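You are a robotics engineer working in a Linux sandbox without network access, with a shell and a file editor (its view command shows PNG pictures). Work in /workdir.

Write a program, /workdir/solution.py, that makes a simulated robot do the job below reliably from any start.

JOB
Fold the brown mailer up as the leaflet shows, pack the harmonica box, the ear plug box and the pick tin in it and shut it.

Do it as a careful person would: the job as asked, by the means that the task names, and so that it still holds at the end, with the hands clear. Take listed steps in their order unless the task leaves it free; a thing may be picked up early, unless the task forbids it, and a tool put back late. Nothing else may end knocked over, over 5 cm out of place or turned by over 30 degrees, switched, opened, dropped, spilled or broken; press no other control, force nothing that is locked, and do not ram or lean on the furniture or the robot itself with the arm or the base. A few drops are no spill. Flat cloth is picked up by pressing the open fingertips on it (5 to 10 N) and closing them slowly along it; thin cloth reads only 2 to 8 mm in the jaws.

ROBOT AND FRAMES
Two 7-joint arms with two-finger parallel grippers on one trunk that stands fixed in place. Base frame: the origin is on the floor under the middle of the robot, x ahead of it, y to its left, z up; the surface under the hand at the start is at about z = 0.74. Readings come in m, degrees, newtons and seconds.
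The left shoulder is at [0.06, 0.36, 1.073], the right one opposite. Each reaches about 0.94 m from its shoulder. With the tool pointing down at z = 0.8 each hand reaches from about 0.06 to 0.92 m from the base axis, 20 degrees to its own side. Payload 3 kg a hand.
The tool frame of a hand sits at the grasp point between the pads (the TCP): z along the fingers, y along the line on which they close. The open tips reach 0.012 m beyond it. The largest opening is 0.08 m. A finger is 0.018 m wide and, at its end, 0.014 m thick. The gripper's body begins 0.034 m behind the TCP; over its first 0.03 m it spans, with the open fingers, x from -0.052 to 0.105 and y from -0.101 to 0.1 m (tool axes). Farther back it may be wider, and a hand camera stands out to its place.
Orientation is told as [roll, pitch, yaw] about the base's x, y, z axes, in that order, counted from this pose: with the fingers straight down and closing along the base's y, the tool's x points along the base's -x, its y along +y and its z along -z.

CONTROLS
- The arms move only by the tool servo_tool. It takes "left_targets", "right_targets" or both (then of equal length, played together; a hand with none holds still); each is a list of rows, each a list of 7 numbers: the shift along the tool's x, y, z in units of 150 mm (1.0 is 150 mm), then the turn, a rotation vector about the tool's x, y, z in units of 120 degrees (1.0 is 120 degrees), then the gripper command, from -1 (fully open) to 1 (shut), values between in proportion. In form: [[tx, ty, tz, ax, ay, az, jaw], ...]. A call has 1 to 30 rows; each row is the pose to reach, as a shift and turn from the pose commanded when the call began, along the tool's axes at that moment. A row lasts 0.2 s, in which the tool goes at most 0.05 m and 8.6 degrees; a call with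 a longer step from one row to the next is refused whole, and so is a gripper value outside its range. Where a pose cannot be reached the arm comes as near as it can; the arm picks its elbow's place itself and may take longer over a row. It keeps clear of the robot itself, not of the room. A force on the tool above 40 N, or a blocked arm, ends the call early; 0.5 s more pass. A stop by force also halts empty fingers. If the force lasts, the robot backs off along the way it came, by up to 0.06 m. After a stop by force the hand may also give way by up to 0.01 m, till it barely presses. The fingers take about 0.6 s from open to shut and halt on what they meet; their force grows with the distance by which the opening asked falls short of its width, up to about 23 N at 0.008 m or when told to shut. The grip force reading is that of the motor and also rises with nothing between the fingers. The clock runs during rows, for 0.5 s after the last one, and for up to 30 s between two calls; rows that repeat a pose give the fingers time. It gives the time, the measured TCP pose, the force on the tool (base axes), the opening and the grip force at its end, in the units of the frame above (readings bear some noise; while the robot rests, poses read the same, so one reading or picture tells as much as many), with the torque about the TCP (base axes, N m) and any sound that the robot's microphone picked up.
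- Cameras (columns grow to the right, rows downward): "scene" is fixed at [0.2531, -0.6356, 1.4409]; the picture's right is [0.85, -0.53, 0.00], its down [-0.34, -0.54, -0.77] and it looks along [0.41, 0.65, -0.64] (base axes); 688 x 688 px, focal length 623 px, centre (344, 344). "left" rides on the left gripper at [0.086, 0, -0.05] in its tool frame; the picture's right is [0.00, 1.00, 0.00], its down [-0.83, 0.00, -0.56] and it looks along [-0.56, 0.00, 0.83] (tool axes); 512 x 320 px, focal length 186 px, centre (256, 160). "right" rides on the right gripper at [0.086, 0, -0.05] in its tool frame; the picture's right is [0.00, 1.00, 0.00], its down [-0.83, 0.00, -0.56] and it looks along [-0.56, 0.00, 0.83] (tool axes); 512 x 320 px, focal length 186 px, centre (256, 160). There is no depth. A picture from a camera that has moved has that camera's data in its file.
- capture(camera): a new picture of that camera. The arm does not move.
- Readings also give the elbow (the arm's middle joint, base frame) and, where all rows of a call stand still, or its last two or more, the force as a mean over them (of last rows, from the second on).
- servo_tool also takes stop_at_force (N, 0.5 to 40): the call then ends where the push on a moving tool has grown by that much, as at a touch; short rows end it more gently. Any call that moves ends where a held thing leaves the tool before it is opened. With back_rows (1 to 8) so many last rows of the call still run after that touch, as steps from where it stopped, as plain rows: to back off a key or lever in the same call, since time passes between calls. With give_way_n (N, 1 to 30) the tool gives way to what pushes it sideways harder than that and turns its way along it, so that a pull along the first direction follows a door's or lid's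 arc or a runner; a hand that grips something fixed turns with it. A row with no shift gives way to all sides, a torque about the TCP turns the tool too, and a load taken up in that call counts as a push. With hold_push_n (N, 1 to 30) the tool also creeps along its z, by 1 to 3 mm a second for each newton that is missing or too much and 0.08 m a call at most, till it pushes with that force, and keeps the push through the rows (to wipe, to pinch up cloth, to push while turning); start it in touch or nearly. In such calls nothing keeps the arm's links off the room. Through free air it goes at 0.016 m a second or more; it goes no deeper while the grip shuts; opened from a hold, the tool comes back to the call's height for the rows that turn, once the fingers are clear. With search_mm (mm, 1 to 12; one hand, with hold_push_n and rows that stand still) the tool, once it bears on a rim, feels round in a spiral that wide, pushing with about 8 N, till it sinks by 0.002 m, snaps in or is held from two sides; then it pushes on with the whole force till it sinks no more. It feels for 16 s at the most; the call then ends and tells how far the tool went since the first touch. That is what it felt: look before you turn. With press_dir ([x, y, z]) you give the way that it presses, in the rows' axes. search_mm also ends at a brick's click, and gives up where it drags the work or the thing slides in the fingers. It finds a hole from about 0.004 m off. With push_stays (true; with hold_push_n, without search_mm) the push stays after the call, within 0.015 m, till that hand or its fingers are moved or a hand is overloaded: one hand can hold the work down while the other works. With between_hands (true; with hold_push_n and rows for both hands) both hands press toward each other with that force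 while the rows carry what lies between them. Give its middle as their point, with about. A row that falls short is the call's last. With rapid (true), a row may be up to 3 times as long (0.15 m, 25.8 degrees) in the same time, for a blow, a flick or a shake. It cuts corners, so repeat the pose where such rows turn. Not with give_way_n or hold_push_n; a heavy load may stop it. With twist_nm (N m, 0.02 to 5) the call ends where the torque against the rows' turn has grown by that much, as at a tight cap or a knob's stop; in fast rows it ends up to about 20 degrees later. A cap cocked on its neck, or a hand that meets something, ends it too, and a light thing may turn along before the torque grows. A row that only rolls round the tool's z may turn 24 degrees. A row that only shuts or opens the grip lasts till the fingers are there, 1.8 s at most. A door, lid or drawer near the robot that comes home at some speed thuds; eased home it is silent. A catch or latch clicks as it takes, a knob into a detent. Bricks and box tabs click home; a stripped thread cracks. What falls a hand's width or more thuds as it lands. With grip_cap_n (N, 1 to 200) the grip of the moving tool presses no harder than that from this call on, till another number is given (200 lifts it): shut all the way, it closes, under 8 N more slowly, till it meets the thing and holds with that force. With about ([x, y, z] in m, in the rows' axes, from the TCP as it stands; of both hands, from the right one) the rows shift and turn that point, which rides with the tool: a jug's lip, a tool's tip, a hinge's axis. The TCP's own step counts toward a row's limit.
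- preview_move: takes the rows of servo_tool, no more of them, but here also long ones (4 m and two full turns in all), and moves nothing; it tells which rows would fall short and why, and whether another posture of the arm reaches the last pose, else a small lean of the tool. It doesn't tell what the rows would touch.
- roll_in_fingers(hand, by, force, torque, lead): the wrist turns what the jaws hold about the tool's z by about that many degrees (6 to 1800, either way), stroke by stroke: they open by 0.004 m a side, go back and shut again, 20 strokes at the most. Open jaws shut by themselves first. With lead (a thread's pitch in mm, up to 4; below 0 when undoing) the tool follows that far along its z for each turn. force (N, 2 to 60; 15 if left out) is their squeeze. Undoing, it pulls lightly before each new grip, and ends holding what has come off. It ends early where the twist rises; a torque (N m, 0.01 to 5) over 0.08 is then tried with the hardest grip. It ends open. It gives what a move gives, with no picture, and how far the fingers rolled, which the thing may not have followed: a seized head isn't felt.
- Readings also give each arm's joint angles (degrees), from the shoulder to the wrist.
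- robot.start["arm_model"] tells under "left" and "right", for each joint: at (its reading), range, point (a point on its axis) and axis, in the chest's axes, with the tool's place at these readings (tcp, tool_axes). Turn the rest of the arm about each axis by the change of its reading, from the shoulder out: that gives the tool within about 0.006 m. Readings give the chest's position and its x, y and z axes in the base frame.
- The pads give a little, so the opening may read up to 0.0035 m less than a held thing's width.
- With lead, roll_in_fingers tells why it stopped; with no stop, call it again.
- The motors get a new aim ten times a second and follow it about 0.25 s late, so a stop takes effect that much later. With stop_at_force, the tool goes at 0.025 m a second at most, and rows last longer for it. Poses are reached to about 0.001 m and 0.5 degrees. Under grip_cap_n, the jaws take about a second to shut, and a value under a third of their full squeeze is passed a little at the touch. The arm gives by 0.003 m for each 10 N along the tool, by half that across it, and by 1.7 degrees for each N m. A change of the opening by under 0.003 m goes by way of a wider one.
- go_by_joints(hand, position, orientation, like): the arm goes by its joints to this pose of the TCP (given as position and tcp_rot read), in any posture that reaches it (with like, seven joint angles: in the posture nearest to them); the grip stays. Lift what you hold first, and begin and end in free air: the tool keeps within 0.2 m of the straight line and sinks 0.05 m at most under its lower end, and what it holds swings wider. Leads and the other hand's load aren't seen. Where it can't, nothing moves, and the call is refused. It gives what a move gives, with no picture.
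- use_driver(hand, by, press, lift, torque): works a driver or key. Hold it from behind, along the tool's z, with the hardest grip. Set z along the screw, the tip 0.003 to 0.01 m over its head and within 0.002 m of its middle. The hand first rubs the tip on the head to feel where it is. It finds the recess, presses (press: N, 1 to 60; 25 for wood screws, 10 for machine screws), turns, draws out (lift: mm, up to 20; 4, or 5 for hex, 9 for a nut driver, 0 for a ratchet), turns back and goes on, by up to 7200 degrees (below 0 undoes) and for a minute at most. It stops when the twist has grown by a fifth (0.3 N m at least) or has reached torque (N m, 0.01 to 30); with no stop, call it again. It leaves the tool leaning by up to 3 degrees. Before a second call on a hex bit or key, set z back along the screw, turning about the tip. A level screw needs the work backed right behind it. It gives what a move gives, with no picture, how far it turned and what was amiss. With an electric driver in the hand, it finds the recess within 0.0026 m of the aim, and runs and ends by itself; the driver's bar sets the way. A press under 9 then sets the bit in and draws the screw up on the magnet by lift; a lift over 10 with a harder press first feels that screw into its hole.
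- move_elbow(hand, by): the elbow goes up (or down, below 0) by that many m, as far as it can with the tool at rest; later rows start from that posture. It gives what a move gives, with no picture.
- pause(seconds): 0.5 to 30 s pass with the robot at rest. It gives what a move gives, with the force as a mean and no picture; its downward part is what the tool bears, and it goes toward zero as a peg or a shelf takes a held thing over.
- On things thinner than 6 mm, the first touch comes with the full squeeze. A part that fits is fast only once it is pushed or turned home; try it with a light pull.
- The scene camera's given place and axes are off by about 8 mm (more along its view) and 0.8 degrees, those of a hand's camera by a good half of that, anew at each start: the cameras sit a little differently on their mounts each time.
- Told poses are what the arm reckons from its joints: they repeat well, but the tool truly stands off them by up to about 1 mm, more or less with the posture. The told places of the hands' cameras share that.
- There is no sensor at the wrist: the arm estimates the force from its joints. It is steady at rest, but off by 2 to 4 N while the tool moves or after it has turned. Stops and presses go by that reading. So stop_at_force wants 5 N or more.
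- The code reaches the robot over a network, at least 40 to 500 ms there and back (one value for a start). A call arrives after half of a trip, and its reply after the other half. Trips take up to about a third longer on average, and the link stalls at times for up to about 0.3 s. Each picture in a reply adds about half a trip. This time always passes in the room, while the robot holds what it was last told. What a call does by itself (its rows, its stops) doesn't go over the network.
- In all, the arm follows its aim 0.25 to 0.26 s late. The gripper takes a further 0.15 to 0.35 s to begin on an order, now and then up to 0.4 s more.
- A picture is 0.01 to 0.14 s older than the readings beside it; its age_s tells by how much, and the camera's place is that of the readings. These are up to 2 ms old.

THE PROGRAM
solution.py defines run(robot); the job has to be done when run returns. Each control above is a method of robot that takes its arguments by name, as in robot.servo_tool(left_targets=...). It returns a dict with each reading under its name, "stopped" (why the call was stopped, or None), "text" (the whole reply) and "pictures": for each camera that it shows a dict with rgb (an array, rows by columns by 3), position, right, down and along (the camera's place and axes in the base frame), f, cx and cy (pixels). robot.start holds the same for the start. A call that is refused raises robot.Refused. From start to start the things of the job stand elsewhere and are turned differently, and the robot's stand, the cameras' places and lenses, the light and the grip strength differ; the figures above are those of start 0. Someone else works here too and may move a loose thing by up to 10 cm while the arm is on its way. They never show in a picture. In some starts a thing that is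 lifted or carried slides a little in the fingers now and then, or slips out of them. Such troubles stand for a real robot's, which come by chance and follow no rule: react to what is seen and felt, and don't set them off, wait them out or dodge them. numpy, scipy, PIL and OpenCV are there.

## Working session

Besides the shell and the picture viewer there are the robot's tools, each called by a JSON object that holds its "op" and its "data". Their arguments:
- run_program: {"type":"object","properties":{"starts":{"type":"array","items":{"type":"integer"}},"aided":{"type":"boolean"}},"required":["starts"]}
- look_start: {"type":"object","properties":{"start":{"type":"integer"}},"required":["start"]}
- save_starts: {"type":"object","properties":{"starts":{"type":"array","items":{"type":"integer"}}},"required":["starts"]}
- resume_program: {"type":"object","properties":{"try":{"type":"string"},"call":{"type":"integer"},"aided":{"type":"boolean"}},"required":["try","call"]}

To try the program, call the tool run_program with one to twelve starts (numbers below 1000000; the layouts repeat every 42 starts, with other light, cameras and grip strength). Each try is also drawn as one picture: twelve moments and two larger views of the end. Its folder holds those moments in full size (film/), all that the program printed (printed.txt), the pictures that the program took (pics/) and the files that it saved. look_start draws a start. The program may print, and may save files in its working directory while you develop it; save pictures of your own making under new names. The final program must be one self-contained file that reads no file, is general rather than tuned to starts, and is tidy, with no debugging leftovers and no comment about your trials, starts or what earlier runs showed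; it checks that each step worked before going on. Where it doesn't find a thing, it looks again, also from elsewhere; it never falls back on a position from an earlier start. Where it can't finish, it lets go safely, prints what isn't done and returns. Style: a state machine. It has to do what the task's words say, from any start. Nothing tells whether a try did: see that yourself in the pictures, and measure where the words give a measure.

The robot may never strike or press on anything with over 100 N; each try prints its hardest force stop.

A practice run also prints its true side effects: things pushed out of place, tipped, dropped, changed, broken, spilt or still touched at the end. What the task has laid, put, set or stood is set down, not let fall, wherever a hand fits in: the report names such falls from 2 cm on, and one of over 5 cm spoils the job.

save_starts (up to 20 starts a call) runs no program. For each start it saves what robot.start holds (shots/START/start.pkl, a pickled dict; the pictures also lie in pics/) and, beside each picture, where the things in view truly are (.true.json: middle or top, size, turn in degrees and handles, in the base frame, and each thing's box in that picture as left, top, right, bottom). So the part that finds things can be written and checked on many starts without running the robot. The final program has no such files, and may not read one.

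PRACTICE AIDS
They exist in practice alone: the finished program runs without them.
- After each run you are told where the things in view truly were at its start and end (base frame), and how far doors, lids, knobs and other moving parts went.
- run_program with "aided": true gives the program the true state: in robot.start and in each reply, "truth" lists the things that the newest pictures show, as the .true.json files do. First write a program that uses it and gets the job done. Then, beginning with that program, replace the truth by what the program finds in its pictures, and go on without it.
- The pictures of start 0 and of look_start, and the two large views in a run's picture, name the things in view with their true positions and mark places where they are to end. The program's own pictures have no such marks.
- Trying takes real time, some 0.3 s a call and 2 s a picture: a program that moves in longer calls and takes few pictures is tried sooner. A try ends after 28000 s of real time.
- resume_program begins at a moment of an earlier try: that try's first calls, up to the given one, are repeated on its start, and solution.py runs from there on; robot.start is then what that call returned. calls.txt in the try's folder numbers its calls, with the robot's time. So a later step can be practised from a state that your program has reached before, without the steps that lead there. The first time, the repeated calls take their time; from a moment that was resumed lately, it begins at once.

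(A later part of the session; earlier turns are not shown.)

```bash
cd /workdir; cat dev/m.py
```

```text
PIV={'FW':(-49,0),'BW':(49,0),'LO':(0,88.2),'LT':(0,161.3),'LI':(0,168.1),'RO':(0,-88.2),'RT':(0,-161.3),'RI':(0,-168.1)}
def frame(A):
    T={t['name']:t for t in A.last['truth']}; P=[];Q=[]
    for k,v in SH.items():
        t=T.get('brown mailer '+k)
        if t and v in PIV and 'pivot' in t and t['pivot'][2]<.745 and not (v[1]=='I' and t['now']>5): P.append(complex(*PIV[v])); Q.append(complex(*t['pivot'][:2])*1000)
    if len(P)<3:
        c=np.array(A.T['brown mailer']['centre'])*1000; c[2]=740
        return c,rz(A.T['brown mailer']['yaw']+90)
    P,Q=np.array(P),np.array(Q); r=((Q-Q.mean())*(P-P.mean()).conj()).sum(); r/=abs(r); c=Q.mean()-r*P.mean()
    return np.array([c.real,c.imag,740]),rz(np.degrees(np.angle(r)))
def side(s,lean,cam=1): return rx(-s*lean)@rz(90*s*cam)@R0
def tips(gap): return np.array([(x,f*(gap/2+y),12.) for f in (1,-1) for x in(-8.7,8.7) for y in(0,13.5)])
def unit(a): return np.array([cosd(a),sind(a)])
def hand(sd): return 'left' if sd>0 else 'right'
def span(a,b,step): return np.linspace(a,b,2+int(abs(b-a)/step))
STAGES=['look0','front','place','back1','back2','back3','ears_r','ears_l','nudge','wall_l','wall_r','wing_r','wing_l','lid_back','turn','pack','close']
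class Job:
    def __init__(s,robot):
        s.A=A=Arms(Rec(robot)); s.robot=robot
        if 'brown mailer' in A.T: s.locate()
    def locate(s): s.c,s.M=frame(s.A)
    def ang(s,n): return s.A.T['brown mailer '+{v:k for k,v in SH.items()}[n]]['now']
    def way(s,p,R,at=(0,0,12),gap=None,**k):
        return Way(s.c+s.M@(np.array(p,float)-R@np.array(at,float)),s.M@R,gap,**k)
    def low(s,p,R,gap,**k):
        dz=(tips(gap)@R.T)[:,2].min()-(R@[0,0,12.])[2]
        return s.way((p[0],p[1],p[2]-dz),R,gap=gap,**k)
    def by(s,h,d,**k): return Way(s.A.p[h]+s.M@np.array(d,float),**k)
    def up(s,h,dz=130): s.A.go(h,s.by(h,(0,0,10),v=5),s.by(h,(0,0,dz),v=30),free=True)
    def lag(s,h): return s.M.T@(s.A.meas(h)[0]-s.A.p[h])
    def park(s,sd,R=None): s.A.go(hand(sd),s.way((-70 if sd<0 else -20,sd*260,210),side(sd,15,-1) if R is None else R),free=True)
    def look(s,h='left',p=(-60,80,170)):
        Rd=ry(30)@R0; s.A.go(h,Way(campose(s.c+s.M@p,Rd),Rd),free=True); s.A.snap(h); s.locate(); print(angs(s.A,True))
    def look0(s): s.A.swing_to('right',Way([450,-150,1020],rz(90)@R0),[-48, -45, 70, 139, 45, 68, -96]); s.look()
    def fw(s,sd,a,r=0,gap=None,tilt=None,dz=0,phi=0,**k):
        y,lean,r0=s.gs; R=ry((a if tilt is None else tilt)-90)@side(sd,lean,-1); H=np.array([49,0,1.5]); r+=r0
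        p=np.array([-49-r*cosd(a),sd*y,1.5+r*sind(a)+dz])
        return s.way(H+ry(phi)@(p-H),ry(phi)@R,gap=gap,**k)
    def carry(s,sd,*goals):
        W=[]; a=np.degrees(np.arctan2(s.M[1,0],s.M[0,0])); q=np.array([*s.c[:2],a])
        for g in goals:
            for u in np.linspace(0,1,2+int(max(np.linalg.norm((g-q)[:2])/12,abs(g[2]-q[2])/3)))[1:]:
                v=q+(g-q)*u; s.c=np.array([*v[:2],s.c[2]]); s.M=rz(v[2]); W.append(s.fw(sd,s.f,dz=1))
            q=np.array(g,float)
        s.A.go(hand(sd),*W,s.fw(sd,s.f)); log(s.A,'carried',hand(sd)[0]); s.locate()
    def place(s):
        s.A.go('left',s.way((0,300,200),rz(-120)@R0),free=True)
        s.off=np.array(s.A.T.get('folded blue baby shirt',{'centre':[.545,-.295]})['centre'][:2])*1000-[545,-295]
        s.carry(-1,np.array([*(s.off+[480,260]),0]))
    def hold(s,h,x,y,R,gap,z=3,depth=8,via=None):
        s.A.go(h,s.low((x,y,z+110) if via is None else via,R,gap),s.low((x,y,z+8),R,gap,v=25),free=True)
        w=s.low((x,y,z-depth),R,gap,v=1.5); w.p[0]-=depth*.25
        s.A.go(h,s.low((x,y,z+1.5),R,gap,v=3),w); log(s.A,'hold',h[0])
    def front(s,itf=4,top=120):
        A=s.A; h='right'
        s.hold('left',18,48,ry(20)@rz(-179)@R0,50)
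        R=side(-1,22,-1); at=(-np.sign(R[2,0])*8.7,np.sign(R[0,1])*12.8,12)
        y=-15; P=lambda x,z,**k:s.way((-49-x,y,z),R,at=at,gap=0,**k)
        L=73.4; z=1.3
        A.go(h,s.way((-135,-190,130),R,gap=0),s.way((-135,-100,50),R),P(L+9,30),P(L+9,6,v=15),free=True)
        A.go(h,P(L+7,3.5,v=3),P(L+3,z,v=1),P(L-itf,z,v=1)); log(A,'touch')
        r=L-itf; y+=s.lag(h)[1]
        arc=lambda a,r,dz=0,**k:P(r*cosd(a)+1.5*sind(a),dz+1.5+r*sind(a)-1.5*cosd(a),**k)
        A.go(h,*[arc(a,r-a/25,z) for a in np.linspace(0,36,16)]); log(A,'lift')
        A.go(h,arc(36,L+8,z,v=5),P(L+9,20,v=10),free=True); y=-80; s.locate()
        A.go(h,P(L+9,20),P(L+7,3,v=6),P(L-5,3,v=2),*[P((L-3)*cosd(a+12),3+(L-3)*(sind(a+12)-sind(12))) for a in np.linspace(0,33,10)]); log(A,'lift2')
        A.go(h,arc(55,L,-14,v=5),arc(70,L,-16,v=6),*[arc(a,56,v=7) for a in np.linspace(90,top,5)]); A.pause(4); log(A,'over')
        A.go(h,*[arc(a,58,v=10) for a in np.linspace(top,90,4)],P(70,60,v=10),P(70,100,v=20),free=True); log(A,'rel'); s.locate()
        s.grip(-1); s.up('left'); s.locate()
    def grip(s,sd,gs=(64,22,48)):
        s.gs=gs; A=s.A; h=hand(sd); s.locate(); a=s.ang('FW'); s.f=t=max(a,62)
        A.go(h,s.fw(sd,a,60,50,t),s.fw(sd,a,0,50,t,v=15),free=True)
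        A.go(h,s.fw(sd,a,0,14,t,rows=3),s.fw(sd,t,0,0,rows=3)); log(A,'grip',h[0]); s.locate()
    def ungrip(s,sd):
        s.A.go(hand(sd),Way(gap=50,rows=3),s.fw(sd,s.f,60,v=15),free=True)
    def swing(s,sd,a,dz=-5):
        s.A.go(hand(sd),*[s.fw(sd,a,dz=dz,v=6) for a in span(s.f,a,6)]); s.f=a; log(s.A,f'fw{a}',hand(sd)[0])
    def roll(s,o,sd,t,pivot=135,**k):
        w=s.fw(o,s.f); H=s.c+s.M@[0,-sd*pivot,0]; Q=s.M@rx(sd*t)@s.M.T
        return Way(H+Q@(w.p-H),Q@w.R,w=3,**k)
    def back1(s,top=66):
        A=s.A
        s.hold('left',98,62,ry(20)@rx(-18)@rz(-179)@R0,0,depth=6)
        f=lambda p:s.f-p*.48
        A.go('right',*[s.fw(-1,f(p),phi=p,v=8) for p in span(0,top,6)]); A.pause(5); log(A,'swung')
        A.go('right',*[s.fw(-1,f(p),phi=p,v=10) for p in span(top,38,6)]); log(A,'eased')
        A.go('left',s.by('left',(0,0,10),v=5),s.by('left',(0,20,90),v=30),s.by('left',(-40,200,150)),free=True)
        A.go('right',*[s.fw(-1,f(p),phi=p,v=10 if p>3 else 3) for p in span(38,0,6)]); log(A,'down'); s.locate()
    def back2(s,top=142):
        A=s.A; h='left'
        R=rz(8)@side(1,55,1); b=s.ang('BW')
        P=lambda b,y=55,n=22,r=195,**k:s.way((49+r*cosd(b)+n*sind(b),y,1.5+r*sind(b)-n*cosd(b)),R,gap=0,**k)
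        A.go(h,s.way((150,220,150),R,gap=0),P(b,130,20),P(b,85,34,v=15),P(b,55,34,v=10),P(b+3,v=10),P(45,v=15),free=True); b=45; log(A,'under')
        s.ungrip(-1)
        s.locate(); s.hold('right',0,-182,side(-1,20,-1),56,depth=9); s.locate()
        for b0,b1 in ((b,60),(60,90),(90,top)):
            A.go(h,*[P(b,r=np.interp(b,[30,90],[195,183]),v=20) for b in span(b0,b1,8)]); log(A,f'b{b1}')
        A.pause(3); A.go(h,*[P(b,r=183,v=30) for b in span(top,66,10)],P(66,200,r=183),free=True); log(A,'rel')
    def back3(s,top=165):
        A=s.A; h='left'; s.locate(); Y=rz(-172)@R0
        def P(b,lean,r=58,**k): return s.way((49+r*cosd(b)+1.5*sind(b),20,1.5+r*sind(b)-1.5*cosd(b)),ry(lean)@Y,at=(-8.7,0,12),gap=0,**k)
        A.go(h,s.way((170,240,190),rz(-40)@R0),s.way((190,200,150),ry(10)@Y),s.way((180,20,62),ry(15)@Y),free=True); log(A,'behind')
        A.go(h,P(90,20,v=20),P(110,20,v=10),P(135,5,v=8)); log(A,'b135')
        A.go(h,*[P(b,0,v=3) for b in span(140,top,6)]); A.pause(7); log(A,'over')
        A.go(h,P(135,0,v=8),P(110,15,v=12),P(90,20,v=12),s.way((150,20,80),ry(15)@Y,v=15),s.way((160,240,190),rz(-120)@R0),free=True); log(A,'rel')
    def back_ear(s,sd,top,wing=False):
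        A=s.A; h=hand(sd); R=side(sd,70,1); s.locate(); sg=np.sign(R[0,1])
        z,yh,rr=(125,77.2,[52,46,38]) if wing else (35,84.8,[37,33,27]); back=z/np.tan(np.radians(s.ang('BW')))
        def Q(x,y,g,dz=0,**k): return s.way((x,sd*y,z+dz),R,at=(0,sg*g/2,12),gap=g,**k)
        def P(e,**k):
            rho=np.interp(e,[0,90,150],rr); xh=49+back*np.interp(e,[60,100],[0,.7])
            return Q(xh-rho*sind(e)-np.interp(e,[85,110],[0,13.5]),yh+rho*cosd(e),np.interp(e,[20,70],[44,0]),**k)
        x0=49+1.4*back+(12 if wing else 30); y0=yh+rr[0]
        A.go(h,s.way((-40,sd*220,190),side(sd,15,-1)),s.way((-30,sd*220,190),side(sd,15,1)),Q(30,190,44,60),Q(x0,y0+35,44,v=25),Q(x0,y0-5,44,v=10),free=True); log(A,'behind',h[0])
        for a,b in ((0,60),(60,120),(120,top)):
            A.go(h,*[P(e,v=8) for e in span(a,b,12)]); log(A,f'e{b}',h[0])
        A.pause(8 if wing else 5); A.go(h,*[P(e,v=10) for e in span(top,95,15)],Q(0,125,0,v=12),Q(-10,200,0,60),free=True); log(A,'rel',h[0])
    def front_ear(s,sd,top=124,lean=20):
        A=s.A; h=hand(sd); R=side(sd,lean,-1); s.locate()
        P=lambda e,rho=33,z=42,**k:s.way((-49+rho*sind(e),sd*(84.8+rho*cosd(e)),z),R,gap=0,**k)
        A.go(h,P(-55,45,110),P(-55,45,v=20),free=True)
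        for a,b in ((-30,60),(60,100),(100,top)):
            A.go(h,*[P(e,v=8) for e in np.linspace(a,b,5)]); log(A,f'ear{b}',h[0])
        A.pause(6); A.go(h,P(100,v=8),P(70,v=8),P(40,v=8),P(30,40,110,v=20),free=True); log(A,'rel',h[0])
    def swap(s,sd,gs=(57,32,54)):
        old=s.gs; f=s.f; s.park(sd); s.grip(sd,gs); s.gs,s.f,g=old,f,s.f; s.ungrip(-sd); s.gs,s.f=gs,g
    def ears_r(s):
        s.park(1); s.grip(1); s.up('right',110); s.swing(1,87); s.front_ear(-1,120); s.back_ear(-1,155)
    def ears_l(s):
        s.swap(-1); s.swing(-1,87); s.front_ear(1,120); s.back_ear(1,155)
    def nudge(s):
        A=s.A; h='left'; s.locate(); b=68; R=side(1,60,1)
        P=lambda b,y=55,n=22,r=183,**k:s.way((49+r*cosd(b)+n*sind(b),y,1.5+r*sind(b)-n*cosd(b)),R,gap=0,**k)
        A.go(h,P(b,200,35),P(b,n=35,v=25),free=True)
        A.go(h,*[P(b,v=12) for b in span(b,93,8)]); log(A,'pushed')
        A.go(h,P(88,v=3),P(80,v=15),P(80,200),free=True); log(A,'rel'); s.park(1,R0)
    def wall(s,sd,x=0,pivot=135):
        A=s.A; h=hand(sd); o=hand(-sd); s.locate(); s.tx=x
        def L(q,gap=0,**k): return s.way((x,sd*q[0],q[1]),rx(-sd*28)@R0,at=(0,-sd*(gap/2+13.5 if gap else 12.8),12),gap=gap,**k)
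        A.go(h,L((262,150)),L((262,32),v=25),free=True)
        w=s.fw(-sd,s.f); H=s.c+s.M@[0,-sd*pivot,0]
        T=lambda t,**k:Way(H+s.M@rx(sd*t)@s.M.T@(w.p-H),s.M@rx(sd*t)@s.M.T@w.R,**k)
        A.go(o,T(0),T(16,w=3)); log(A,'raised')
        A.go(h,L((218,32),v=10)); log(A,'under')
        A.go(o,T(0,w=3),s.fw(-sd,s.f,dz=-5,v=2)); log(A,'lowered')
        A.go(h,*[L((88.2+151*cosd(a)-9,151*sind(a)-18),g,v=10) for a,g in ((28,0),(36,0),(45,10),(55,20),(65,34),(75,34),(86,34))]); log(A,'upright',h[0])
        s.swing(-sd,90); s.locate()
        LT=lambda b,r:np.array([88.2,74.6])+r*unit(90+b)+1.5*unit(b)
        A.go(h,L((94,108),34,v=8),*[L(LT(b,33),34,v=4) for b in span(0,100,14)]); log(A,'rolled',h[0])
        A.go(h,*[s.top(sd,z,g,l,v=3,w=4,rows=3) for z,l,g in ((55,22,34),(50,14,32),(44,6,30),(38,0,28),(38,0,20))]); log(A,'down',h[0])
        A.go(h,*[s.top(sd,z,g,rows=4) for z,g in ((41,15),(44,12),(47,9),(50,6))],Way(gap=0,rows=2)); log(A,'wedge',h[0])
        A.go(h,s.top(sd,44,0,v=3),s.top(sd,44,13,rows=3)); log(A,'loose',h[0])
    def top(s,sd,z,g,lean=0,**k): return s.way((s.tx,sd*89.7,z),rx(-sd*lean)@R0,at=(0,sd*max(g,9)/2,12),gap=g,**k)
    def press(s,sd):
        A=s.A; h=hand(sd)
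        A.go(h,s.top(sd,31,0,v=4,rows=3),grip_cap_n=200); log(A,'pinch',h[0])
        for z in (26,23,21,19.5):
            rep=A.go(h,s.top(sd,z,0,v=1.5)); log(A,f'z{z}',h[0])
            if 'click' in rep['text']: break
        A.go(h,s.top(sd,29,0,v=3)); log(A,'locked',h[0])
    def untop(s,sd): s.A.go(hand(sd),Way(gap=30,rows=3),s.top(sd,110,30,v=20),free=True)
    def lock(s,sd): s.A.go(hand(sd),s.top(sd,35,13,v=3)); s.press(sd); s.untop(sd)
    def wall_l(s): s.wall(1,-8); s.lock(1)
    def wall_r(s): s.swing(-1,87); s.swap(1,(50,35,55)); s.swing(1,87); s.park(-1,R0); s.wall(-1,-8,pivot=90); s.lock(-1)
    def wing_r(s): s.swing(1,87); s.back_ear(-1,165,True)
    def wing_l(s): s.swap(-1,(28,3,52)); s.swing(-1,87); s.back_ear(1,165,True)
    def lid_back(s,top=-128,tilt=12):
        A=s.A; h='left'; s.locate(); H=np.array([49,1.5])+73.1*unit(86)
        def P(l,al=90,r=43,gap=None,**k):
            p=H+94.5*unit(90+l)+r*unit(al); return s.way((p[0],38,p[1]),ry(90-al)@side(1,22,-1),gap=gap,**k)
        A.go(h,s.way((0,240,260),side(1,15,0)),s.way((50,160,290),side(1,22,-1),gap=70),P(0,r=100),P(0,v=20),free=True)
        A.go(h,P(0,gap=0,rows=2)); log(A,'flap')
        for a,b in ((0,-45),(-45,-90),(-90,top)): A.go(h,*[P(l,v=15) for l in span(a,b,9)]); log(A,f'l{b}')
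        A.go(h,P(top,90+tilt,w=4)); A.pause(6); log(A,'tilt')
        A.go(h,*[P(l,v=15) for l in span(top,-80,9)]); A.go(h,P(-80,gap=50,rows=2),P(-80,r=130,v=20),s.way((140,250,220),side(1,22,-1)),free=True); log(A,'rel')
    def turn(s): s.carry(-1,np.array([*(s.off+[510,200]),85])); s.ungrip(-1); s.A.go('right',s.by('right',(-60,0,90)),free=True)
    def item(s,name,x,y,long_x,base,grab=9):
        A=s.A; h='right'; t=A.T[name]; L,W,Ht={'harmonica box':(106,32,22),'ear plug box':(68,48,18),'pick tin':(61,37,17)}[name]
        c=np.array(t['centre'])*1000; a=np.degrees(np.arctan2(s.M[1,0],s.M[0,0])); R=rz((t['yaw']+45)%180-45)@R0
        T=lambda z,g=None,**k:Way([c[0],c[1],740+z+12],R,g,**k)
        A.go(h,T(150,W+22),T(Ht+12),T(Ht-grab,v=8),free=True); A.go(h,T(Ht-grab,0,rows=2),T(Ht,v=5),T(150)); log(A,'picked','r')
        Rp=R0 if long_x else rz(-90)@R0; z=max(32,base+Ht-grab+1) if long_x else 42
        A.go(h,s.way((x,y,150),Rp),s.way((x,y,95),Rp),s.way((x,y,z),Rp,v=10)); log(A,'in','r')
        A.go(h,Way(gap=W+7,rows=3),s.way((x,y,60),Rp,v=10),s.way((x,y,150),Rp),free=True); log(A,'put','r')
        print(name,f0(s.M.T@(np.array(A.T[name]['centre'])*1000-s.c)))
    def pack(s):
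        s.item('ear plug box',4,21,True,3); s.item('pick tin',4,-28,True,3); s.item('harmonica box',-8,0,False,21)
    def close(s):
        A=s.A; s.locate(); H=np.array([50,74.6])
        def Lp(l,lean,r=78,**k):
            p=H+r*unit(90+l)+1.5*unit(l); return s.way((p[0],0,p[1]),ry(lean)@R0,at=(8.7,0,12),gap=40,**k)
        Rp=lambda x,z,**k:s.way((x,0,z),ry(-70)@rz(180)@R0,at=(8.7,0,12),gap=40,**k)
        A.move(left=[s.way((200,0,220),ry(20)@R0),Lp(-100,65,150),Lp(-100,65,v=15)],right=[s.way((-150,0,150),ry(-20)@rz(90)@R0),Rp(-90,66),Rp(-58,66,v=8)],free=True); log(A,'ready')
        for a,b in ((-100,-45),(-45,0),(0,25),(25,42)): A.go('left',*[Lp(l,np.interp(l,[0,45],[70,45]),v=12) for l in span(a,b,8)]); log(A,f'l{b}')
def run(robot):
    J=Job(robot)
    for n in STAGES[STAGES.index(FROM):STAGES.index(TO)+1]: print('--',n); getattr(J,n)()
```

```bash
cd /workdir; cat dev/sim.py; cat dev/ls.py; cat dev/f.sh; cat dev/last.sh; cat dev/tools.py
```

```text
"""My own rough stand-in for the robot, for planning motions."""
import numpy as np, mujoco, cv2, sys, pickle
from scipy.spatial.transform import Rotation as Rot
from scipy.spatial import ConvexHull
sys.path.insert(0,'/workdir/dev')
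import tools
R0=np.diag([-1.,1.,-1.])
def rmat(v): return Rot.from_rotvec(v).as_matrix()
def rvec(R): return Rot.from_matrix(R).as_rotvec()
def rect(x0,x1,y0,y1): return [(x0,y0),(x1,y0),(x1,y1),(x0,y1)]
# name: parent, pivot, axis, crease length, outline
PAN={'base':(None,(0,0),None,0,rect(-49,49,-88.2,88.2)),
 'FW':('base',(-49,0),(0,1,0),170,rect(-123,-49,-86,86)),
 'BW':('base',(49,0),(0,-1,0),170,rect(49,122.1,-86,86)),
 'LID':('BW',(122.1,0),(0,-1,0),154,rect(122.1,216.6,-78,78)),
 'TF':('LID',(216.6,0),(0,-1,0),144,[(216.6,-72),(257,-72),(275,-65),(282,-47),(282,47),(275,65),(257,72),(216.6,72)])}
for n,s in(('L',1),('R',-1)):
    m=lambda P,sx=1:[(sx*x,s*y) for x,y in P]
    ear=[(52.5,84.8),(119.5,84.8),(119,104),(104,129),(56,129),(52.5,125)]
    PAN[n+'FE']=('FW',(-86,s*84.8),(s,0,0),67,m(ear,-1))
    PAN[n+'BE']=('BW',(86,s*84.8),(s,0,0),67,m(ear))
    PAN[n+'O']=('base',(0,s*88.2),(s,0,0),100,m(rect(-50.5,50.5,88.2,161.3)))
    PAN[n+'T']=(n+'O',(0,s*161.3),(s,0,0),101,m(rect(-46,46,161.3,168.1)))
    PAN[n+'I']=(n+'T',(0,s*168.1),(s,0,0),92,m([(-46,168.1),(46,168.1),(43,239.3),(-43,239.3)]))
    PAN[n+'W']=('LID',(168,s*77.2),(s,0,0),84,m([(126,77.2),(209,77.2),(186,140.5),(165,140.5),(146,121),(133,100)]))
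LONG={'FW':'front wall','BW':'back wall','LID':'lid','TF':'tuck flap'}
for n,w in(('L','left'),('R','right')):
    LONG.update({n+'FE':w+' front ear',n+'BE':w+' back ear',n+'O':w+' outer wall',n+'T':w+' wall top',n+'I':w+' inner wall',n+'W':w+' lid wing'})
def slab(P,t=1.5): return np.array([(x,y,z) for x,y in P for z in(-t,t)],float)
def stack(L): return np.array([(sx*x,y,z) for z,x,y0,y1 in L for sx in(-1,1) for y in(y0,y1)],float)
def cyl(r,z0,z1,n=12): return np.array([(r*np.cos(a),r*np.sin(a),z) for a in np.arange(n)*2*np.pi/n for z in(z0,z1)])
def box(c,h,R=np.eye(3)): return np.array([(a,b,d) for a in(-1,1) for b in(-1,1) for d in(-1,1)])*h@R.T+c
Rs=rmat([0,np.radians(55),0])
HAND={'body':stack([(-34,17,-92,92),(-40,21,-101,100),(-85,26,-103,100),(-104,31,-96,70)]),'l7':cyl(44,-108,-290),
 'pilot':stack([(-108,22,-88,0),(-140,22,-88,0)]),
 'blk':box([-40,0,-65],[12,16,21]),'cam':box([86,0,-50],[14,14,14],Rs),'stalk':box([52,0,-74],[5,5,35],Rs)}
FING={'tip':stack([(12,8.7,0,13.5),(-6,8.8,0,14.5)]),'root':stack([(-6,8.8,8,14.5),(-27,10.5,17,26),(-36,10.5,17,26)])}
ITEMS={'harmonica box':(106,32,22,.08,(40,70,170)),'ear plug box':(68,48,18,.03,(40,150,70)),'pick tin':(61,37,17,.03,(200,40,40))}
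class Refused(Exception): pass
def fk(mod,q):
    R=np.eye(3); t=np.zeros(3); P=[];Ax=[]
    for p,a,d in zip(mod['point'],mod['axis'],np.radians(np.array(q)-mod['at'])):
        p=np.array(p);a=np.array(a); P.append(R@p+t); Ax.append(R@a)
        r=rmat(a*d); t=t+R@(p-r@p); R=R@r
    o=np.array([0,0,1.073])
    return R@mod['tcp']+t+o,R@np.array(mod['tool_axes']).T,np.array(P)+o,np.array(Ax)
def ik(mod,q,p,R):
    rg=np.array(mod['range']); q=np.array(q,float); mid=rg.mean(1); hw=(rg[:,1]-rg[:,0])/2
    for it in range(40):
        t,Rc,P,Ax=fk(mod,q); e=np.r_[p-t,0.3*rvec(R@Rc.T)]
        if it>1 and np.abs(e).max()<3e-4: break
        J=np.vstack([np.cross(Ax,t-P).T,0.3*Ax.T]); Ji=J.T@np.linalg.inv(J@J.T+1e-4*np.eye(6))
        g=-np.sign(q-mid)*np.radians(np.maximum(0,np.abs(q-mid)-hw+20))*.12*(it<1)
        q=np.clip(q+np.clip(np.degrees(Ji@e+(np.eye(7)-Ji@J)@g),-12,12),rg[:,0],rg[:,1])
    return q,np.linalg.norm(e)
from scipy.spatial import cKDTree
def cloud(V,step):
    H=ConvexHull(V); out=[]
    for a,b,c in V[H.simplices]:
        n=int(max(np.linalg.norm(a-b),np.linalg.norm(a-c),np.linalg.norm(b-c))/step)+1
        out+=[a+(b-a)*i/n+(c-a)*j/n for i in range(n+1) for j in range(n+1-i)]
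    out=np.array(out); return out[np.unique(np.round(out/step),axis=0,return_index=True)[1]]/1000
CL={k:cloud(V,14) for k,V in {**HAND,'tip':box([0,0,-11],[9,20,23]),'wrist':cyl(52,-125,50),'fore':cyl(55,0,390)}.items()}; CN=np.concatenate([[k]*len(v) for k,v in CL.items()])
def zto(z): z=z/np.linalg.norm(z); x=np.cross(z,[.3,.1,.9]); x/=np.linalg.norm(x); return np.array([x,np.cross(z,x),z])
def armcloud(mod,q):
    t,R,P,Ax=fk(mod,q)
    return np.vstack([v@zto(Ax[5])+P[5] if k=='wrist' else v@zto(P[3]-P[5])+P[5] if k=='fore' else v@R.T+t for k,v in CL.items()])
def clearance(mod,q):
    a,b=armcloud(mod['left'],q['left']),armcloud(mod['right'],q['right']); d,j=cKDTree(a).query(b,distance_upper_bound=.06); i=d.argmin()
    return (d[i]*1000,CN[j[i]]+'/'+CN[i]) if d[i]<1 else (60,'')
class Sim:
    Refused=Refused
    def __init__(s,start=1,pose=None,mu_f=0.6,mu_c=0.5,mu_t=0.55,kk=1.0,angles=None,lock=(),items=True,noslip=3):
        T=tools.truth(start); st=tools.start(start); s.mod=st['arm_model']; s.kk=kk
        s.meshes={}; s.col={}
        def geom(name,V,col,cls,mass=None):
            s.meshes[name]=V/1000; s.col[name]=col
            return f'<geom name="{name}" type="mesh" mesh="{name}" class="{cls}"'+(f' mass="{mass}"' if mass else '')+'/>'
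        def body(n):
            par,pv,ax,L,P=PAN[n]; V=slab(P)-[*pv,0]
            g=geom(n,V,(190,145,95),'card',max(ConvexHull(P).volume*0.5e-6,5e-4))+''.join(body(k) for k in PAN if PAN[k][0]==n)
            if par is None: return g
            d=(np.array(pv)-PAN[par][1])/1000
            return f'<body name="{n}" pos="{d[0]} {d[1]} 0"><joint name="{n}" axis="{ax[0]} {ax[1]} {ax[2]}" range="-120 155" damping="{L*3e-5}" armature="2e-5" frictionloss="{L*5e-5}"/>{g}</body>'
        if pose is None: pose=(*T['brown mailer']['centre'][:2],T['brown mailer']['yaw']+90)
        sh=np.array(T.get('folded blue baby shirt',{'centre':[.545,-.295,.77]})['centre']); s.off=off=sh-[.545,-.295,.77]
        x=f'<body name="base" pos="{pose[0]} {pose[1]} 0.7415" euler="0 0 {pose[2]}"><freejoint name="base"/>{body("base")}</body>'
        s.boxes={}
        def sbox(n,c,h,col,cls='table',e=''):
            s.boxes[n]=np.array(h); s.col[n]=col
            return f'<geom name="{n}" type="box" pos="{c[0]} {c[1]} {c[2]}" size="{h[0]} {h[1]} {h[2]}" class="{cls}" {e}/>'
        x+='<geom name="table" type="plane" pos="0 0 0.74" size="2 2 .1" class="table"/>'
        x+=sbox('tabletop',off+[.655,-.3,.72],[.3,.73,.0195],(225,195,130),e='contype="0" conaffinity="0"')
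        x+=sbox('shirts',off+[.55,-.295,.76],[.093,.083,.02],(70,120,170))+sbox('leaflet',off+[.775,-.225,.873],[.004,.21,.15],(230,230,230),e='euler="0 28 0"')
        x+=sbox('roomwall',off+[1.0,0,1.2],[.02,1,.46],None)
        for n,(a,b,c,m,col) in ITEMS.items():
            if items and n in T:
                t=T[n]; x+=f'<body name="{n}" pos="{t["centre"][0]} {t["centre"][1]} {0.74+c/2000}" euler="0 0 {t["yaw"]}"><freejoint name="{n}"/>'+sbox(n,[0,0,0],np.array([a,b,c])/2000,col,'card',f'mass="{m}"')+'</body>'
        eq=''
        for h in('left','right'):
            H=h[0]; p=st[h+'_position']
            x+=f'<body name="{h}" pos="{p[0]} {p[1]} {p[2]}" quat="0 0 1 0" gravcomp="1"><freejoint name="{h}"/><inertial pos="0 0 0" mass="3" diaginertia=".03 .03 .03"/>'
            for k,V in HAND.items(): x+=geom(H+'.'+k,V,(50,50,50) if k in('cam','stalk','blk') else (225,225,240) if h=='left' else (240,225,225),'hand')
            for sg,f in((1,'p'),(-1,'m')):
                x+=f'<body name="{H}{f}" gravcomp="1"><joint name="{H}{f}" type="slide" axis="0 {sg} 0" range="0 0.0402" damping="60" armature="0.3"/>'+''.join(geom(f'{H}.{k}{f}',V*[1,sg,1],(60,60,60) if k=='tip' else (170,170,170),'finger',.01) for k,V in FING.items())+'</body>'
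            x+='</body>'; eq+=f'<joint joint1="{H}p" joint2="{H}m" solref="0.004 1"/>'
            x+=f'<body name="{H}w" mocap="true" pos="0 {2 if H=="l" else -2} 2">'+geom(H+'.wrist',cyl(52,-125,50),(200,200,200),'arm'+H)+'</body>'
            x+=f'<body name="{H}f" mocap="true" pos="1 {2 if H=="l" else -2} 2">'+geom(H+'.fore',cyl(55,0,390),(200,200,200),'arm'+H)+'</body>'
        ex=''.join(f'<exclude body1="{a}" body2="{b}"/>' for h in('left','right') for a,b in((h[0]+'p',h[0]+'m'),(h,h[0]+'w'),(h,h[0]+'f')))
        xml=f'''<mujoco><option timestep="0.002" integrator="implicitfast" cone="elliptic" impratio="5" noslip_iterations="{noslip}"/>
<default><geom solref="0.005 1" solimp="0.97 0.995 0.001"/><default class="card"><geom friction="{mu_c}"/></default><default class="table"><geom friction="{mu_t}" priority="1"/></default>
<default class="hand"><geom friction="0.6" priority="2"/></default><default class="arml"><geom friction="0.6"/></default><default class="armr"><geom friction="0.6"/></default><default class="finger"><geom friction="{mu_f}" priority="2"/></default></default>
<asset>{''.join(f'<mesh name="{n}" vertex="{" ".join("%.5f"%v for v in V.ravel())}"/>' for n,V in s.meshes.items())}</asset>
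<worldbody>{x}</worldbody><contact>{ex}</contact><equality>{eq}{''.join(f'<connect name="{n}lock" body1="{n}I" body2="base" anchor="0 {sg*.073} 0" active="false" solref="0.02 1"/>' for n,sg in(("L",1),("R",-1)))}</equality></mujoco>'''
        s.m=m=mujoco.MjModel.from_xml_string(xml); s.d=d=mujoco.MjData(m)
        for n,sg in(('L',1),('R',-1)): m.eq_data[m.eq(n+'lock').id,3:6]=[0,sg*.0814,0]
        s.names=[n for n in PAN if n!='base']; s.jid=[m.joint(n).id for n in s.names]; s.qa=m.jnt_qposadr[s.jid]; s.L=np.array([PAN[n][3] for n in s.names]); s.mx=np.zeros(16); s.rest=np.zeros(16)
        for n,v in (angles or {}).items():
            i=s.names.index(n); v=v if isinstance(v,tuple) else (v,v/.6+14); d.qpos[s.qa[i]]=np.radians(v[0]); s.mx[i]=v[1]; s.rest[i]=.59*max(0,v[1]-14)
        for n in lock: d.eq_active[m.eq(n+'lock').id]=1
        s.cmd={h:[np.array(st[h+'_position']),R0.copy(),0.08] for h in('left','right')}; s.q={h:np.array(s.mod[h]['at']) for h in s.cmd}; s.cap={h:23 for h in s.cmd}
        s.F={h:np.zeros(3) for h in s.cmd}; s.con={}; s.near=(60,''); s.sound=[]; s.frames=[]; s.fast=1; s.path=[]; s.stage=''; s.home=None
        s.hid={h:(m.body(h).id,m.jnt_dofadr[m.joint(h).id],m.jnt_qposadr[m.joint(h[0]+'p').id],m.jnt_dofadr[m.joint(h[0]+'p').id]) for h in s.cmd}
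        for h,(b,v,_,_) in s.hid.items(): m.dof_damping[v:v+3]=130; m.dof_damping[v+3:v+6]=2
        s.gn=[m.geom(i).name for i in range(m.ngeom)]
        mujoco.mj_forward(m,d); s.play({},0.3); s.con={}; s.start=s.reply(); s.start['arm_model']=s.mod
    def play(s,tg,dur):
        m,d=s.m,s.d; n=max(1,int(round(dur/0.004))); a={h:[c[0].copy(),c[1].copy(),c[2]] for h,c in s.cmd.items()}
        qs={}; dq=np.zeros(3); f6=np.zeros(6)
        for h in s.cmd:
            t=tg.get(h,a[h]); q0=np.roll(Rot.from_matrix(a[h][1]).as_quat(),1); q1=np.roll(Rot.from_matrix(t[1]).as_quat(),1)
            qs[h]=(a[h][0],t[0]-a[h][0],q0,q1*np.sign(q0@q1)-q0,t[2]); s.cmd[h]=list(t)
            if h in tg or d.time==0:
                s.q[h],e=ik(s.mod[h],s.q[h],t[0],t[1])
                if e>2e-3: s.con[(h,'UNREACH')]=max(s.con.get((h,'UNREACH'),0),e*1000)
                _,_,P,Ax=fk(s.mod[h],s.q[h])
                for k,z in(('w',Ax[5]),('f',P[3]-P[5])):
                    i=m.body(h[0]+k).mocapid[0]; d.mocap_pos[i]=P[5]; mujoco.mju_quatZ2Vec(d.mocap_quat[i],z/np.linalg.norm(z))
        if tg:
            s.path.append((s.stage,{h:(c[0].copy(),c[1].copy()) for h,c in s.cmd.items()},s.home)); s.home=None
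            for h in tg:
                if s.q[h][5]<8: s.con[(h,'J6LOW')]=max(s.con.get((h,'J6LOW'),0),10-s.q[h][5])
        if tg: s.near=min(s.near,clearance(s.mod,s.q))
        for i in range(n):
            u=(i+1)/n
            for h,(p0,dp,q0,dqq,g) in qs.items():
                b,v,fq,fv=s.hid[h]; R=d.xmat[b].reshape(3,3); e=p0+dp*u-d.xpos[b]; z=R[:,2]
                F=e*[2000,1500,2700]; s.F[h]=-F+130*d.qvel[v:v+3]; q=q0+dqq*u; mujoco.mju_normalize4(q); mujoco.mju_subQuat(dq,q,d.xquat[b])
                d.qfrc_applied[v:v+3]=F; d.qfrc_applied[v+3:v+6]=34*dq
                d.qfrc_applied[fv:fv+2]=min(23,max(-s.cap[h],2900*((g if g>1e-4 else -.008)-d.qpos[fq]-d.qpos[fq+1])))
                m.dof_damping[fv:fv+2]=max(60,abs(d.qfrc_applied[fv])/0.067)
            if i%5==0:
                th=np.degrees(d.qpos[s.qa]); s.mx=np.maximum(s.mx,th)
                s.mx=np.maximum(s.mx,-th); rg=14+.41*np.maximum(0,s.mx-14); ri=14+.48*np.maximum(0,s.mx-14); s.rest=np.clip(s.rest,th-ri,th+ri)
                d_=.545*th-s.rest; s.rest+=np.where((d_*th>0)&(np.abs(th)>20),d_,0)*.02/3*s.fast
                m.qpos_spring[s.qa]=np.radians(s.rest); m.jnt_stiffness[s.jid]=s.kk*s.L/170*np.interp(s.mx,[14,64,90,150],[.12,.09,.082,.075])/np.radians(rg)
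                for k,sg in(('L',1),('R',-1)):
                    e=m.eq(k+'lock').id
                    if not d.eq_active[e]:
                        B=d.body(k+'I'); Z=d.body('base'); tip=(B.xpos+B.xmat.reshape(3,3)[:,1]*sg*.073-Z.xpos)@Z.xmat.reshape(3,3)
                        if tip[1]*sg>.079 and tip[1]*sg<.083 and tip[2]<.005 and max(f[2] for f in s.F.values())>25: d.eq_active[e]=1; s.sound.append('click')
                tot={}
                for j in range(d.ncon):
                    g1,g2=d.contact.geom[j]; k=tuple(sorted((s.gn[g1],s.gn[g2])))
                    if 'table' in k and '.' not in k[0]: continue
                    mujoco.mj_contactForce(m,d,j,f6); tot[k]=tot.get(k,0)+f6[0]
                for k,f in tot.items(): s.con[k]=max(s.con.get(k,0),f)
            mujoco.mj_step(m,d,2)
    def reply(s,stopped=None):
        d=s.d; r={'stopped':stopped,'text':'t: 0'+('\n'+stopped if stopped else '')+''.join('\nheard: '+x for x in s.sound),'t':d.time,'pictures':{}}
        if s.sound: r['sound']='a click'
        s.sound=[]
        for h,(b,v,fq,fv) in s.hid.items():
            r[h+'_position']=d.xpos[b].round(4).tolist(); r[h+'_tcp_rot']=Rot.from_matrix(d.xmat[b].reshape(3,3)@R0).as_euler('xyz',degrees=True).round(2).tolist()
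            r[h+'_wrist_force']=s.F[h].round(1).tolist(); r[h+'_grip_width']=d.qpos[fq]+d.qpos[fq+1]; r[h+'_joint angles']=s.q[h].round(1).tolist(); r[h+'_grasp_force']=max(0,-d.qfrc_applied[fv])
        R=d.body('base').xmat.reshape(3,3)
        T=[{'name':'brown mailer','centre':d.body('base').xpos.tolist(),'yaw':np.degrees(np.arctan2(R[1,0],R[0,0]))-90,'tilt':int(round(np.degrees(np.arccos(min(1,R[2,2])))))}]
        T+=[{'name':'brown mailer '+LONG[n],'now':float(np.degrees(d.qpos[a])),'pivot':d.body(n).xpos.tolist()} for n,a in zip(s.names,s.qa)]
        for n in ITEMS:
            if n in s.boxes:
                R=d.body(n).xmat.reshape(3,3); T.append({'name':n,'centre':d.body(n).xpos.tolist(),'yaw':np.degrees(np.arctan2(R[1,0],R[0,0])),'tilt':int(round(np.degrees(np.arccos(min(1,R[2,2])))))})
        r['truth']=T; r['contacts']=' '.join(f'{a}~{b}:{f:.0f}' for (a,b),f in s.con.items() if f>(.3 if '.' in a+b else 2) and not ('.tip' in a+b and f>9)); s.con={}
        if s.near[0]<22: r['contacts']+=f' NEAR-{s.near[1]}:{-s.near[0]:.0f}'
        s.near=(60,'')
        return r
    def servo_tool(s,left_targets=None,right_targets=None,stop_at_force=None,grip_cap_n=None):
        P={h:np.array(x) for h,x in(('left',left_targets),('right',right_targets)) if x}; a={h:list(s.cmd[h]) for h in P}; F0=dict(s.F); stop=None
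        if grip_cap_n:
            for h in P: s.cap[h]=min(23,grip_cap_n)
        for i in range(len(next(iter(P.values())))):
            tg={h:[a[h][0]+a[h][1]@x[i,:3]*.15,a[h][1]@rmat(np.radians(x[i,3:6]*120)),(1-x[i,6])*.04] for h,x in P.items()}
            mv=max(np.linalg.norm(tg[h][0]-s.cmd[h][0])+np.linalg.norm(rvec(tg[h][1].T@s.cmd[h][1])) for h in P); dg=max(abs(tg[h][2]-s.cmd[h][2]) for h in P)
            s.play(tg,max(0.2,dg/.08*.7) if mv<1e-6 else 0.2)
            for h in s.cmd:
                if np.linalg.norm(s.F[h])>40 or (stop_at_force and h in P and np.linalg.norm(s.F[h]-F0[h])>stop_at_force): stop=f'stopped in row {i+1} ({h} hand): force; commanded pose'
            if stop:
                for h in P: b=s.hid[h][0]; s.cmd[h][:2]=s.d.xpos[b].copy(),s.d.xmat[b].reshape(3,3).copy()
                break
        s.play({},0.3); return s.reply(stop)
    def dump(s,f): pickle.dump((s.d.qpos.copy(),s.d.eq_active.copy(),s.d.time,s.mx,s.rest,s.cmd,s.q,s.cap,s.d.mocap_pos.copy(),s.d.mocap_quat.copy()),open(f,'wb'))
    def restore(s,f):
        s.d.qpos[:],s.d.eq_active[:],s.d.time,s.mx,s.rest,s.cmd,s.q,s.cap,s.d.mocap_pos[:],s.d.mocap_quat[:]=pickle.load(open(f,'rb'))
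        mujoco.mj_forward(s.m,s.d); s.play({},0.1); s.con={}; s.start=s.reply(); s.start['arm_model']=s.mod
    def go_by_joints(s,hand,position,orientation,like):
        p=np.array(position); R=Rot.from_euler('xyz',orientation,degrees=True).as_matrix()@R0; q,e=ik(s.mod[hand],like,p,R); q0=s.q[hand].copy()
        for u in np.linspace(0,1,9)[1:]:
            s.q[hand]=q0+(q-q0)*u; s.play({hand:[*fk(s.mod[hand],s.q[hand])[:2],s.cmd[hand][2]]},.2)
        s.home=hand; s.play({hand:[p,R,s.cmd[hand][2]]},0.4); return s.reply()
    def pause(s,seconds): s.fast=seconds; s.play({},1); s.fast=1; return s.reply()
    def capture(s,camera): r=s.reply(); r['pictures']={camera:None}; return r
    def polys(s,skip=('fore',)):
        if not hasattr(s,'faces'):
            s.faces={n:(V,faces(V)) for n,V in {**s.meshes,**{n:box([0,0,0],h) for n,h in s.boxes.items()}}.items()}
        out=[]
        for n,(V,F) in s.faces.items():
            if s.col[n] is None or n[2:] in skip: continue
            o=s.d.geom(n) if n in s.boxes else s.d.body(int(s.m.geom(n).bodyid[0])); Wd=V@o.xmat.reshape(3,3).T+o.xpos
            out+=[(Wd[f],s.col[n]) for f in F]
        return out
    def shot(s,label,views=((180,15),(90,10),(215,45)),span=.42,size=330,at=(0,0,.1)):
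        B=s.d.body('base'); R=B.xmat.reshape(3,3); a=np.degrees(np.arctan2(R[1,0],R[0,0])); P=s.polys()
        for k,(az,el) in enumerate(views): s.frames.append((render(P,B.xpos+R@at,az+a,el,span,size),label if k==0 else ''))
    def save(s,cols=6,path='/workdir/v/a.png'): tools.sheet([f for f,_ in s.frames],cols,path,[l for _,l in s.frames])
def faces(V):
    H=ConvexHull(V); out=[]; seen=[]
    for e in H.equations:
        if any(np.abs(e-q).max()<1e-5 for q in seen): continue
        seen.append(e); i=np.where(np.abs(V@e[:3]+e[3])<1e-7)[0]; c=V[i]-V[i].mean(0); u=c[0]; w=np.cross(e[:3],u)
        out.append(i[np.argsort(np.arctan2(c@w,c@u))])
    return out
def render(polys,at,az,el,span,size):
    az,el=np.radians([az,el]); e=np.array([np.cos(az)*np.cos(el),np.sin(az)*np.cos(el),np.sin(el)]); r=np.array([-np.sin(az),np.cos(az),0]); C=np.array([r,np.cross(r,e),-e])
    im=np.full((size,size,3),255,'u1'); zb=np.full((size,size),1e9); Y,X=np.mgrid[:size,:size]
    for P,col in polys:
        Q=(P-at)@C.T*size/span+[size/2,size/2,0]; n=np.cross(Q-Q.mean(0),np.roll(Q,-1,0)-Q.mean(0)).sum(0); n/=np.linalg.norm(n)+1e-12
        if n[2]>-1e-3: continue
        mk=np.zeros((size,size),'u1'); q=np.round(Q[:,:2]).astype('i4'); cv2.fillConvexPoly(mk,q,1); cv2.polylines(mk,[q],True,2); y,x=np.nonzero(mk)
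        z=np.clip(Q[0,2]-(n[0]*(x-Q[0,0])+n[1]*(y-Q[0,1]))/n[2],Q[:,2].min(),Q[:,2].max()); ok=z<zb[y,x]; y,x=y[ok],x[ok]; zb[y,x]=z[ok]
        im[y,x]=np.outer(np.where(mk[y,x]==2,.45,1),np.array(col)*(.7+.3*abs(n@[.3,.5,.81])))
    return im
def load(*files):
    g={'__name__':'sol'}; exec(compile(''.join(open('/workdir/dev/'+f).read() for f in files),'sol','exec'),g)
    import builtins; g['print']=builtins.print; return g

def swivel(mod,q,sd):
    t,R,P,Ax=fk(mod,q); a=P[5]-P[1]; a/=np.linalg.norm(a); e=P[3]-P[1]; up=np.array([0,0,1.])-a*a[2]; up/=np.linalg.norm(up)
    return np.degrees(np.arctan2(sd*e@np.cross(up,a),e@up))
def with_swivel(mod,q,p,R,sd,psi):
    q,_=ik(mod,q,p,R)
    for it in range(200):
        t,Rc,P,Ax=fk(mod,q); n=np.linalg.svd(np.vstack([np.cross(Ax,t-P).T,Ax.T]))[2][-1]; a=swivel(mod,q,sd); d=swivel(mod,q+n,sd)-a
        if abs(a-psi)<.5: break
        q,_=ik(mod,q+n*np.clip((psi-a)/d,-4,4),p,R)
    return q
# ls.py from:to "simkw" tags [views]
import sys,os; sys.path.insert(0,'/workdir/dev'); os.chdir('/workdir/tmp')
from sim import *
a,b=sys.argv[1].split(':'); kw=eval('dict(%s)'%sys.argv[2]); tags=sys.argv[3].split(',') if len(sys.argv)>3 else []
vk=eval('dict(%s)'%sys.argv[4]) if len(sys.argv)>4 else {}
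g=load('base.py','m.py'); S=Sim(**kw)
if a: S.restore(a+'.st')
J=g['Job'](S); J.A.shot=lambda t:S.shot(t,**vk) if t in tags else None
if a:
    for h,c in S.cmd.items(): J.A.p[h],J.A.R[h],J.A.gap[h]=c[0]*1000,c[1],c[2]*1000
    J.__dict__.update(pickle.load(open(a+'.js','rb')))
L=g['STAGES']
try:
    for i in range(L.index(a) if a else 0,L.index(b)+1):
        print('--',L[i]); S.stage=L[i]; S.path=[]; getattr(J,L[i])(); pickle.dump((S.path,J.c,J.M),open(L[i]+'.path','wb'))
        if i+1<len(L): S.dump(L[i+1]+'.st'); pickle.dump({k:v for k,v in J.__dict__.items() if k not in('A','robot')},open(L[i+1]+'.js','wb'))
finally:
    if S.frames: S.save()
sed 's/ F\[[^]]*\]//g; s/ e\[[^]]*\]//g; s/ t=[0-9]*//; s/ [LR] w[-0-9]*//g' | cut -c1-${2:-190} | grep -E "${1:-.}"
cd /workdir; for d in $(ls -dv runs/* | tail -${2:-1}); do echo == $d; cat $d/log.txt | sed 's/ F\[[^]]*\]//g; s/ t=[0-9]*//' | sed -E 's/ [LR] e\[-?[01]\.. -?[01]\.. -?[01]\..\] w[0-9]+//g' | cut -c1-${3:-170} | tail -n ${1:-60}; done
import pickle,json,glob,numpy as np,cv2
from PIL import Image
def proj(pic,P):
    d=np.asarray(P,float)-pic['position']; z=d@pic['along']
    return np.stack([pic['cx']+pic['f']*(d@pic['right'])/z,pic['cy']+pic['f']*(d@pic['down'])/z],-1),z
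def ortho(pic,c,a,xr,yr,res,z=0.743):
    xs=np.arange(xr[1],xr[0],-res); ys=np.arange(yr[1],yr[0],-res)
    X,Y=np.meshgrid(xs,ys,indexing='ij')
    P=np.stack([c[0]+np.cos(a)*X-np.sin(a)*Y,c[1]+np.sin(a)*X+np.cos(a)*Y,0*X+z],-1)
    uv,d=proj(pic,P); uv[d<0]=-9
    return cv2.remap(pic['rgb'],(uv[...,0]-.5).astype('f4'),(uv[...,1]-.5).astype('f4'),cv2.INTER_CUBIC)
def truth(s):
    T={}
    for f in glob.glob(f'/workdir/shots/{s}/pics/*.true.json'):
        for t in json.load(open(f))['things']: T[t['name']]=t
    return T
def start(s): return pickle.load(open(f'/workdir/shots/{s}/start.pkl','rb'))
def loadpic(path):
    p={k:(np.array(v) if isinstance(v,list) else v) for k,v in json.load(open(path[:-4]+'.json')).items()}
    p['rgb']=np.array(Image.open(path).convert('RGB')); return p
def sheet(ims,cols,path='/workdir/v/a.png',labels=None):
    h=max(i.shape[0] for i in ims); w=max(i.shape[1] for i in ims)
    rows=-(-len(ims)//cols); out=np.zeros((rows*h,cols*w,3),'u1')
    for k,i in enumerate(ims):
        i=np.ascontiguousarray(i).copy()
        if labels: cv2.putText(i,str(labels[k]),(3,14),0,0.5,(0,0,0),3); cv2.putText(i,str(labels[k]),(3,14),0,0.5,(255,255,0),1)
        out[k//cols*h:k//cols*h+i.shape[0],k%cols*w:k%cols*w+i.shape[1]]=i
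    Image.fromarray(out).save(path)
def recs(run):
    out=[]
    with open(run+'/rec.pkl','rb') as f:
        while True:
            try: out.append(pickle.load(f))
            except EOFError: return out
def lastrun(k=-1): return sorted(glob.glob('/workdir/runs/*'),key=lambda s:int(s.split('/')[-1].split('_')[0]))[k]
```

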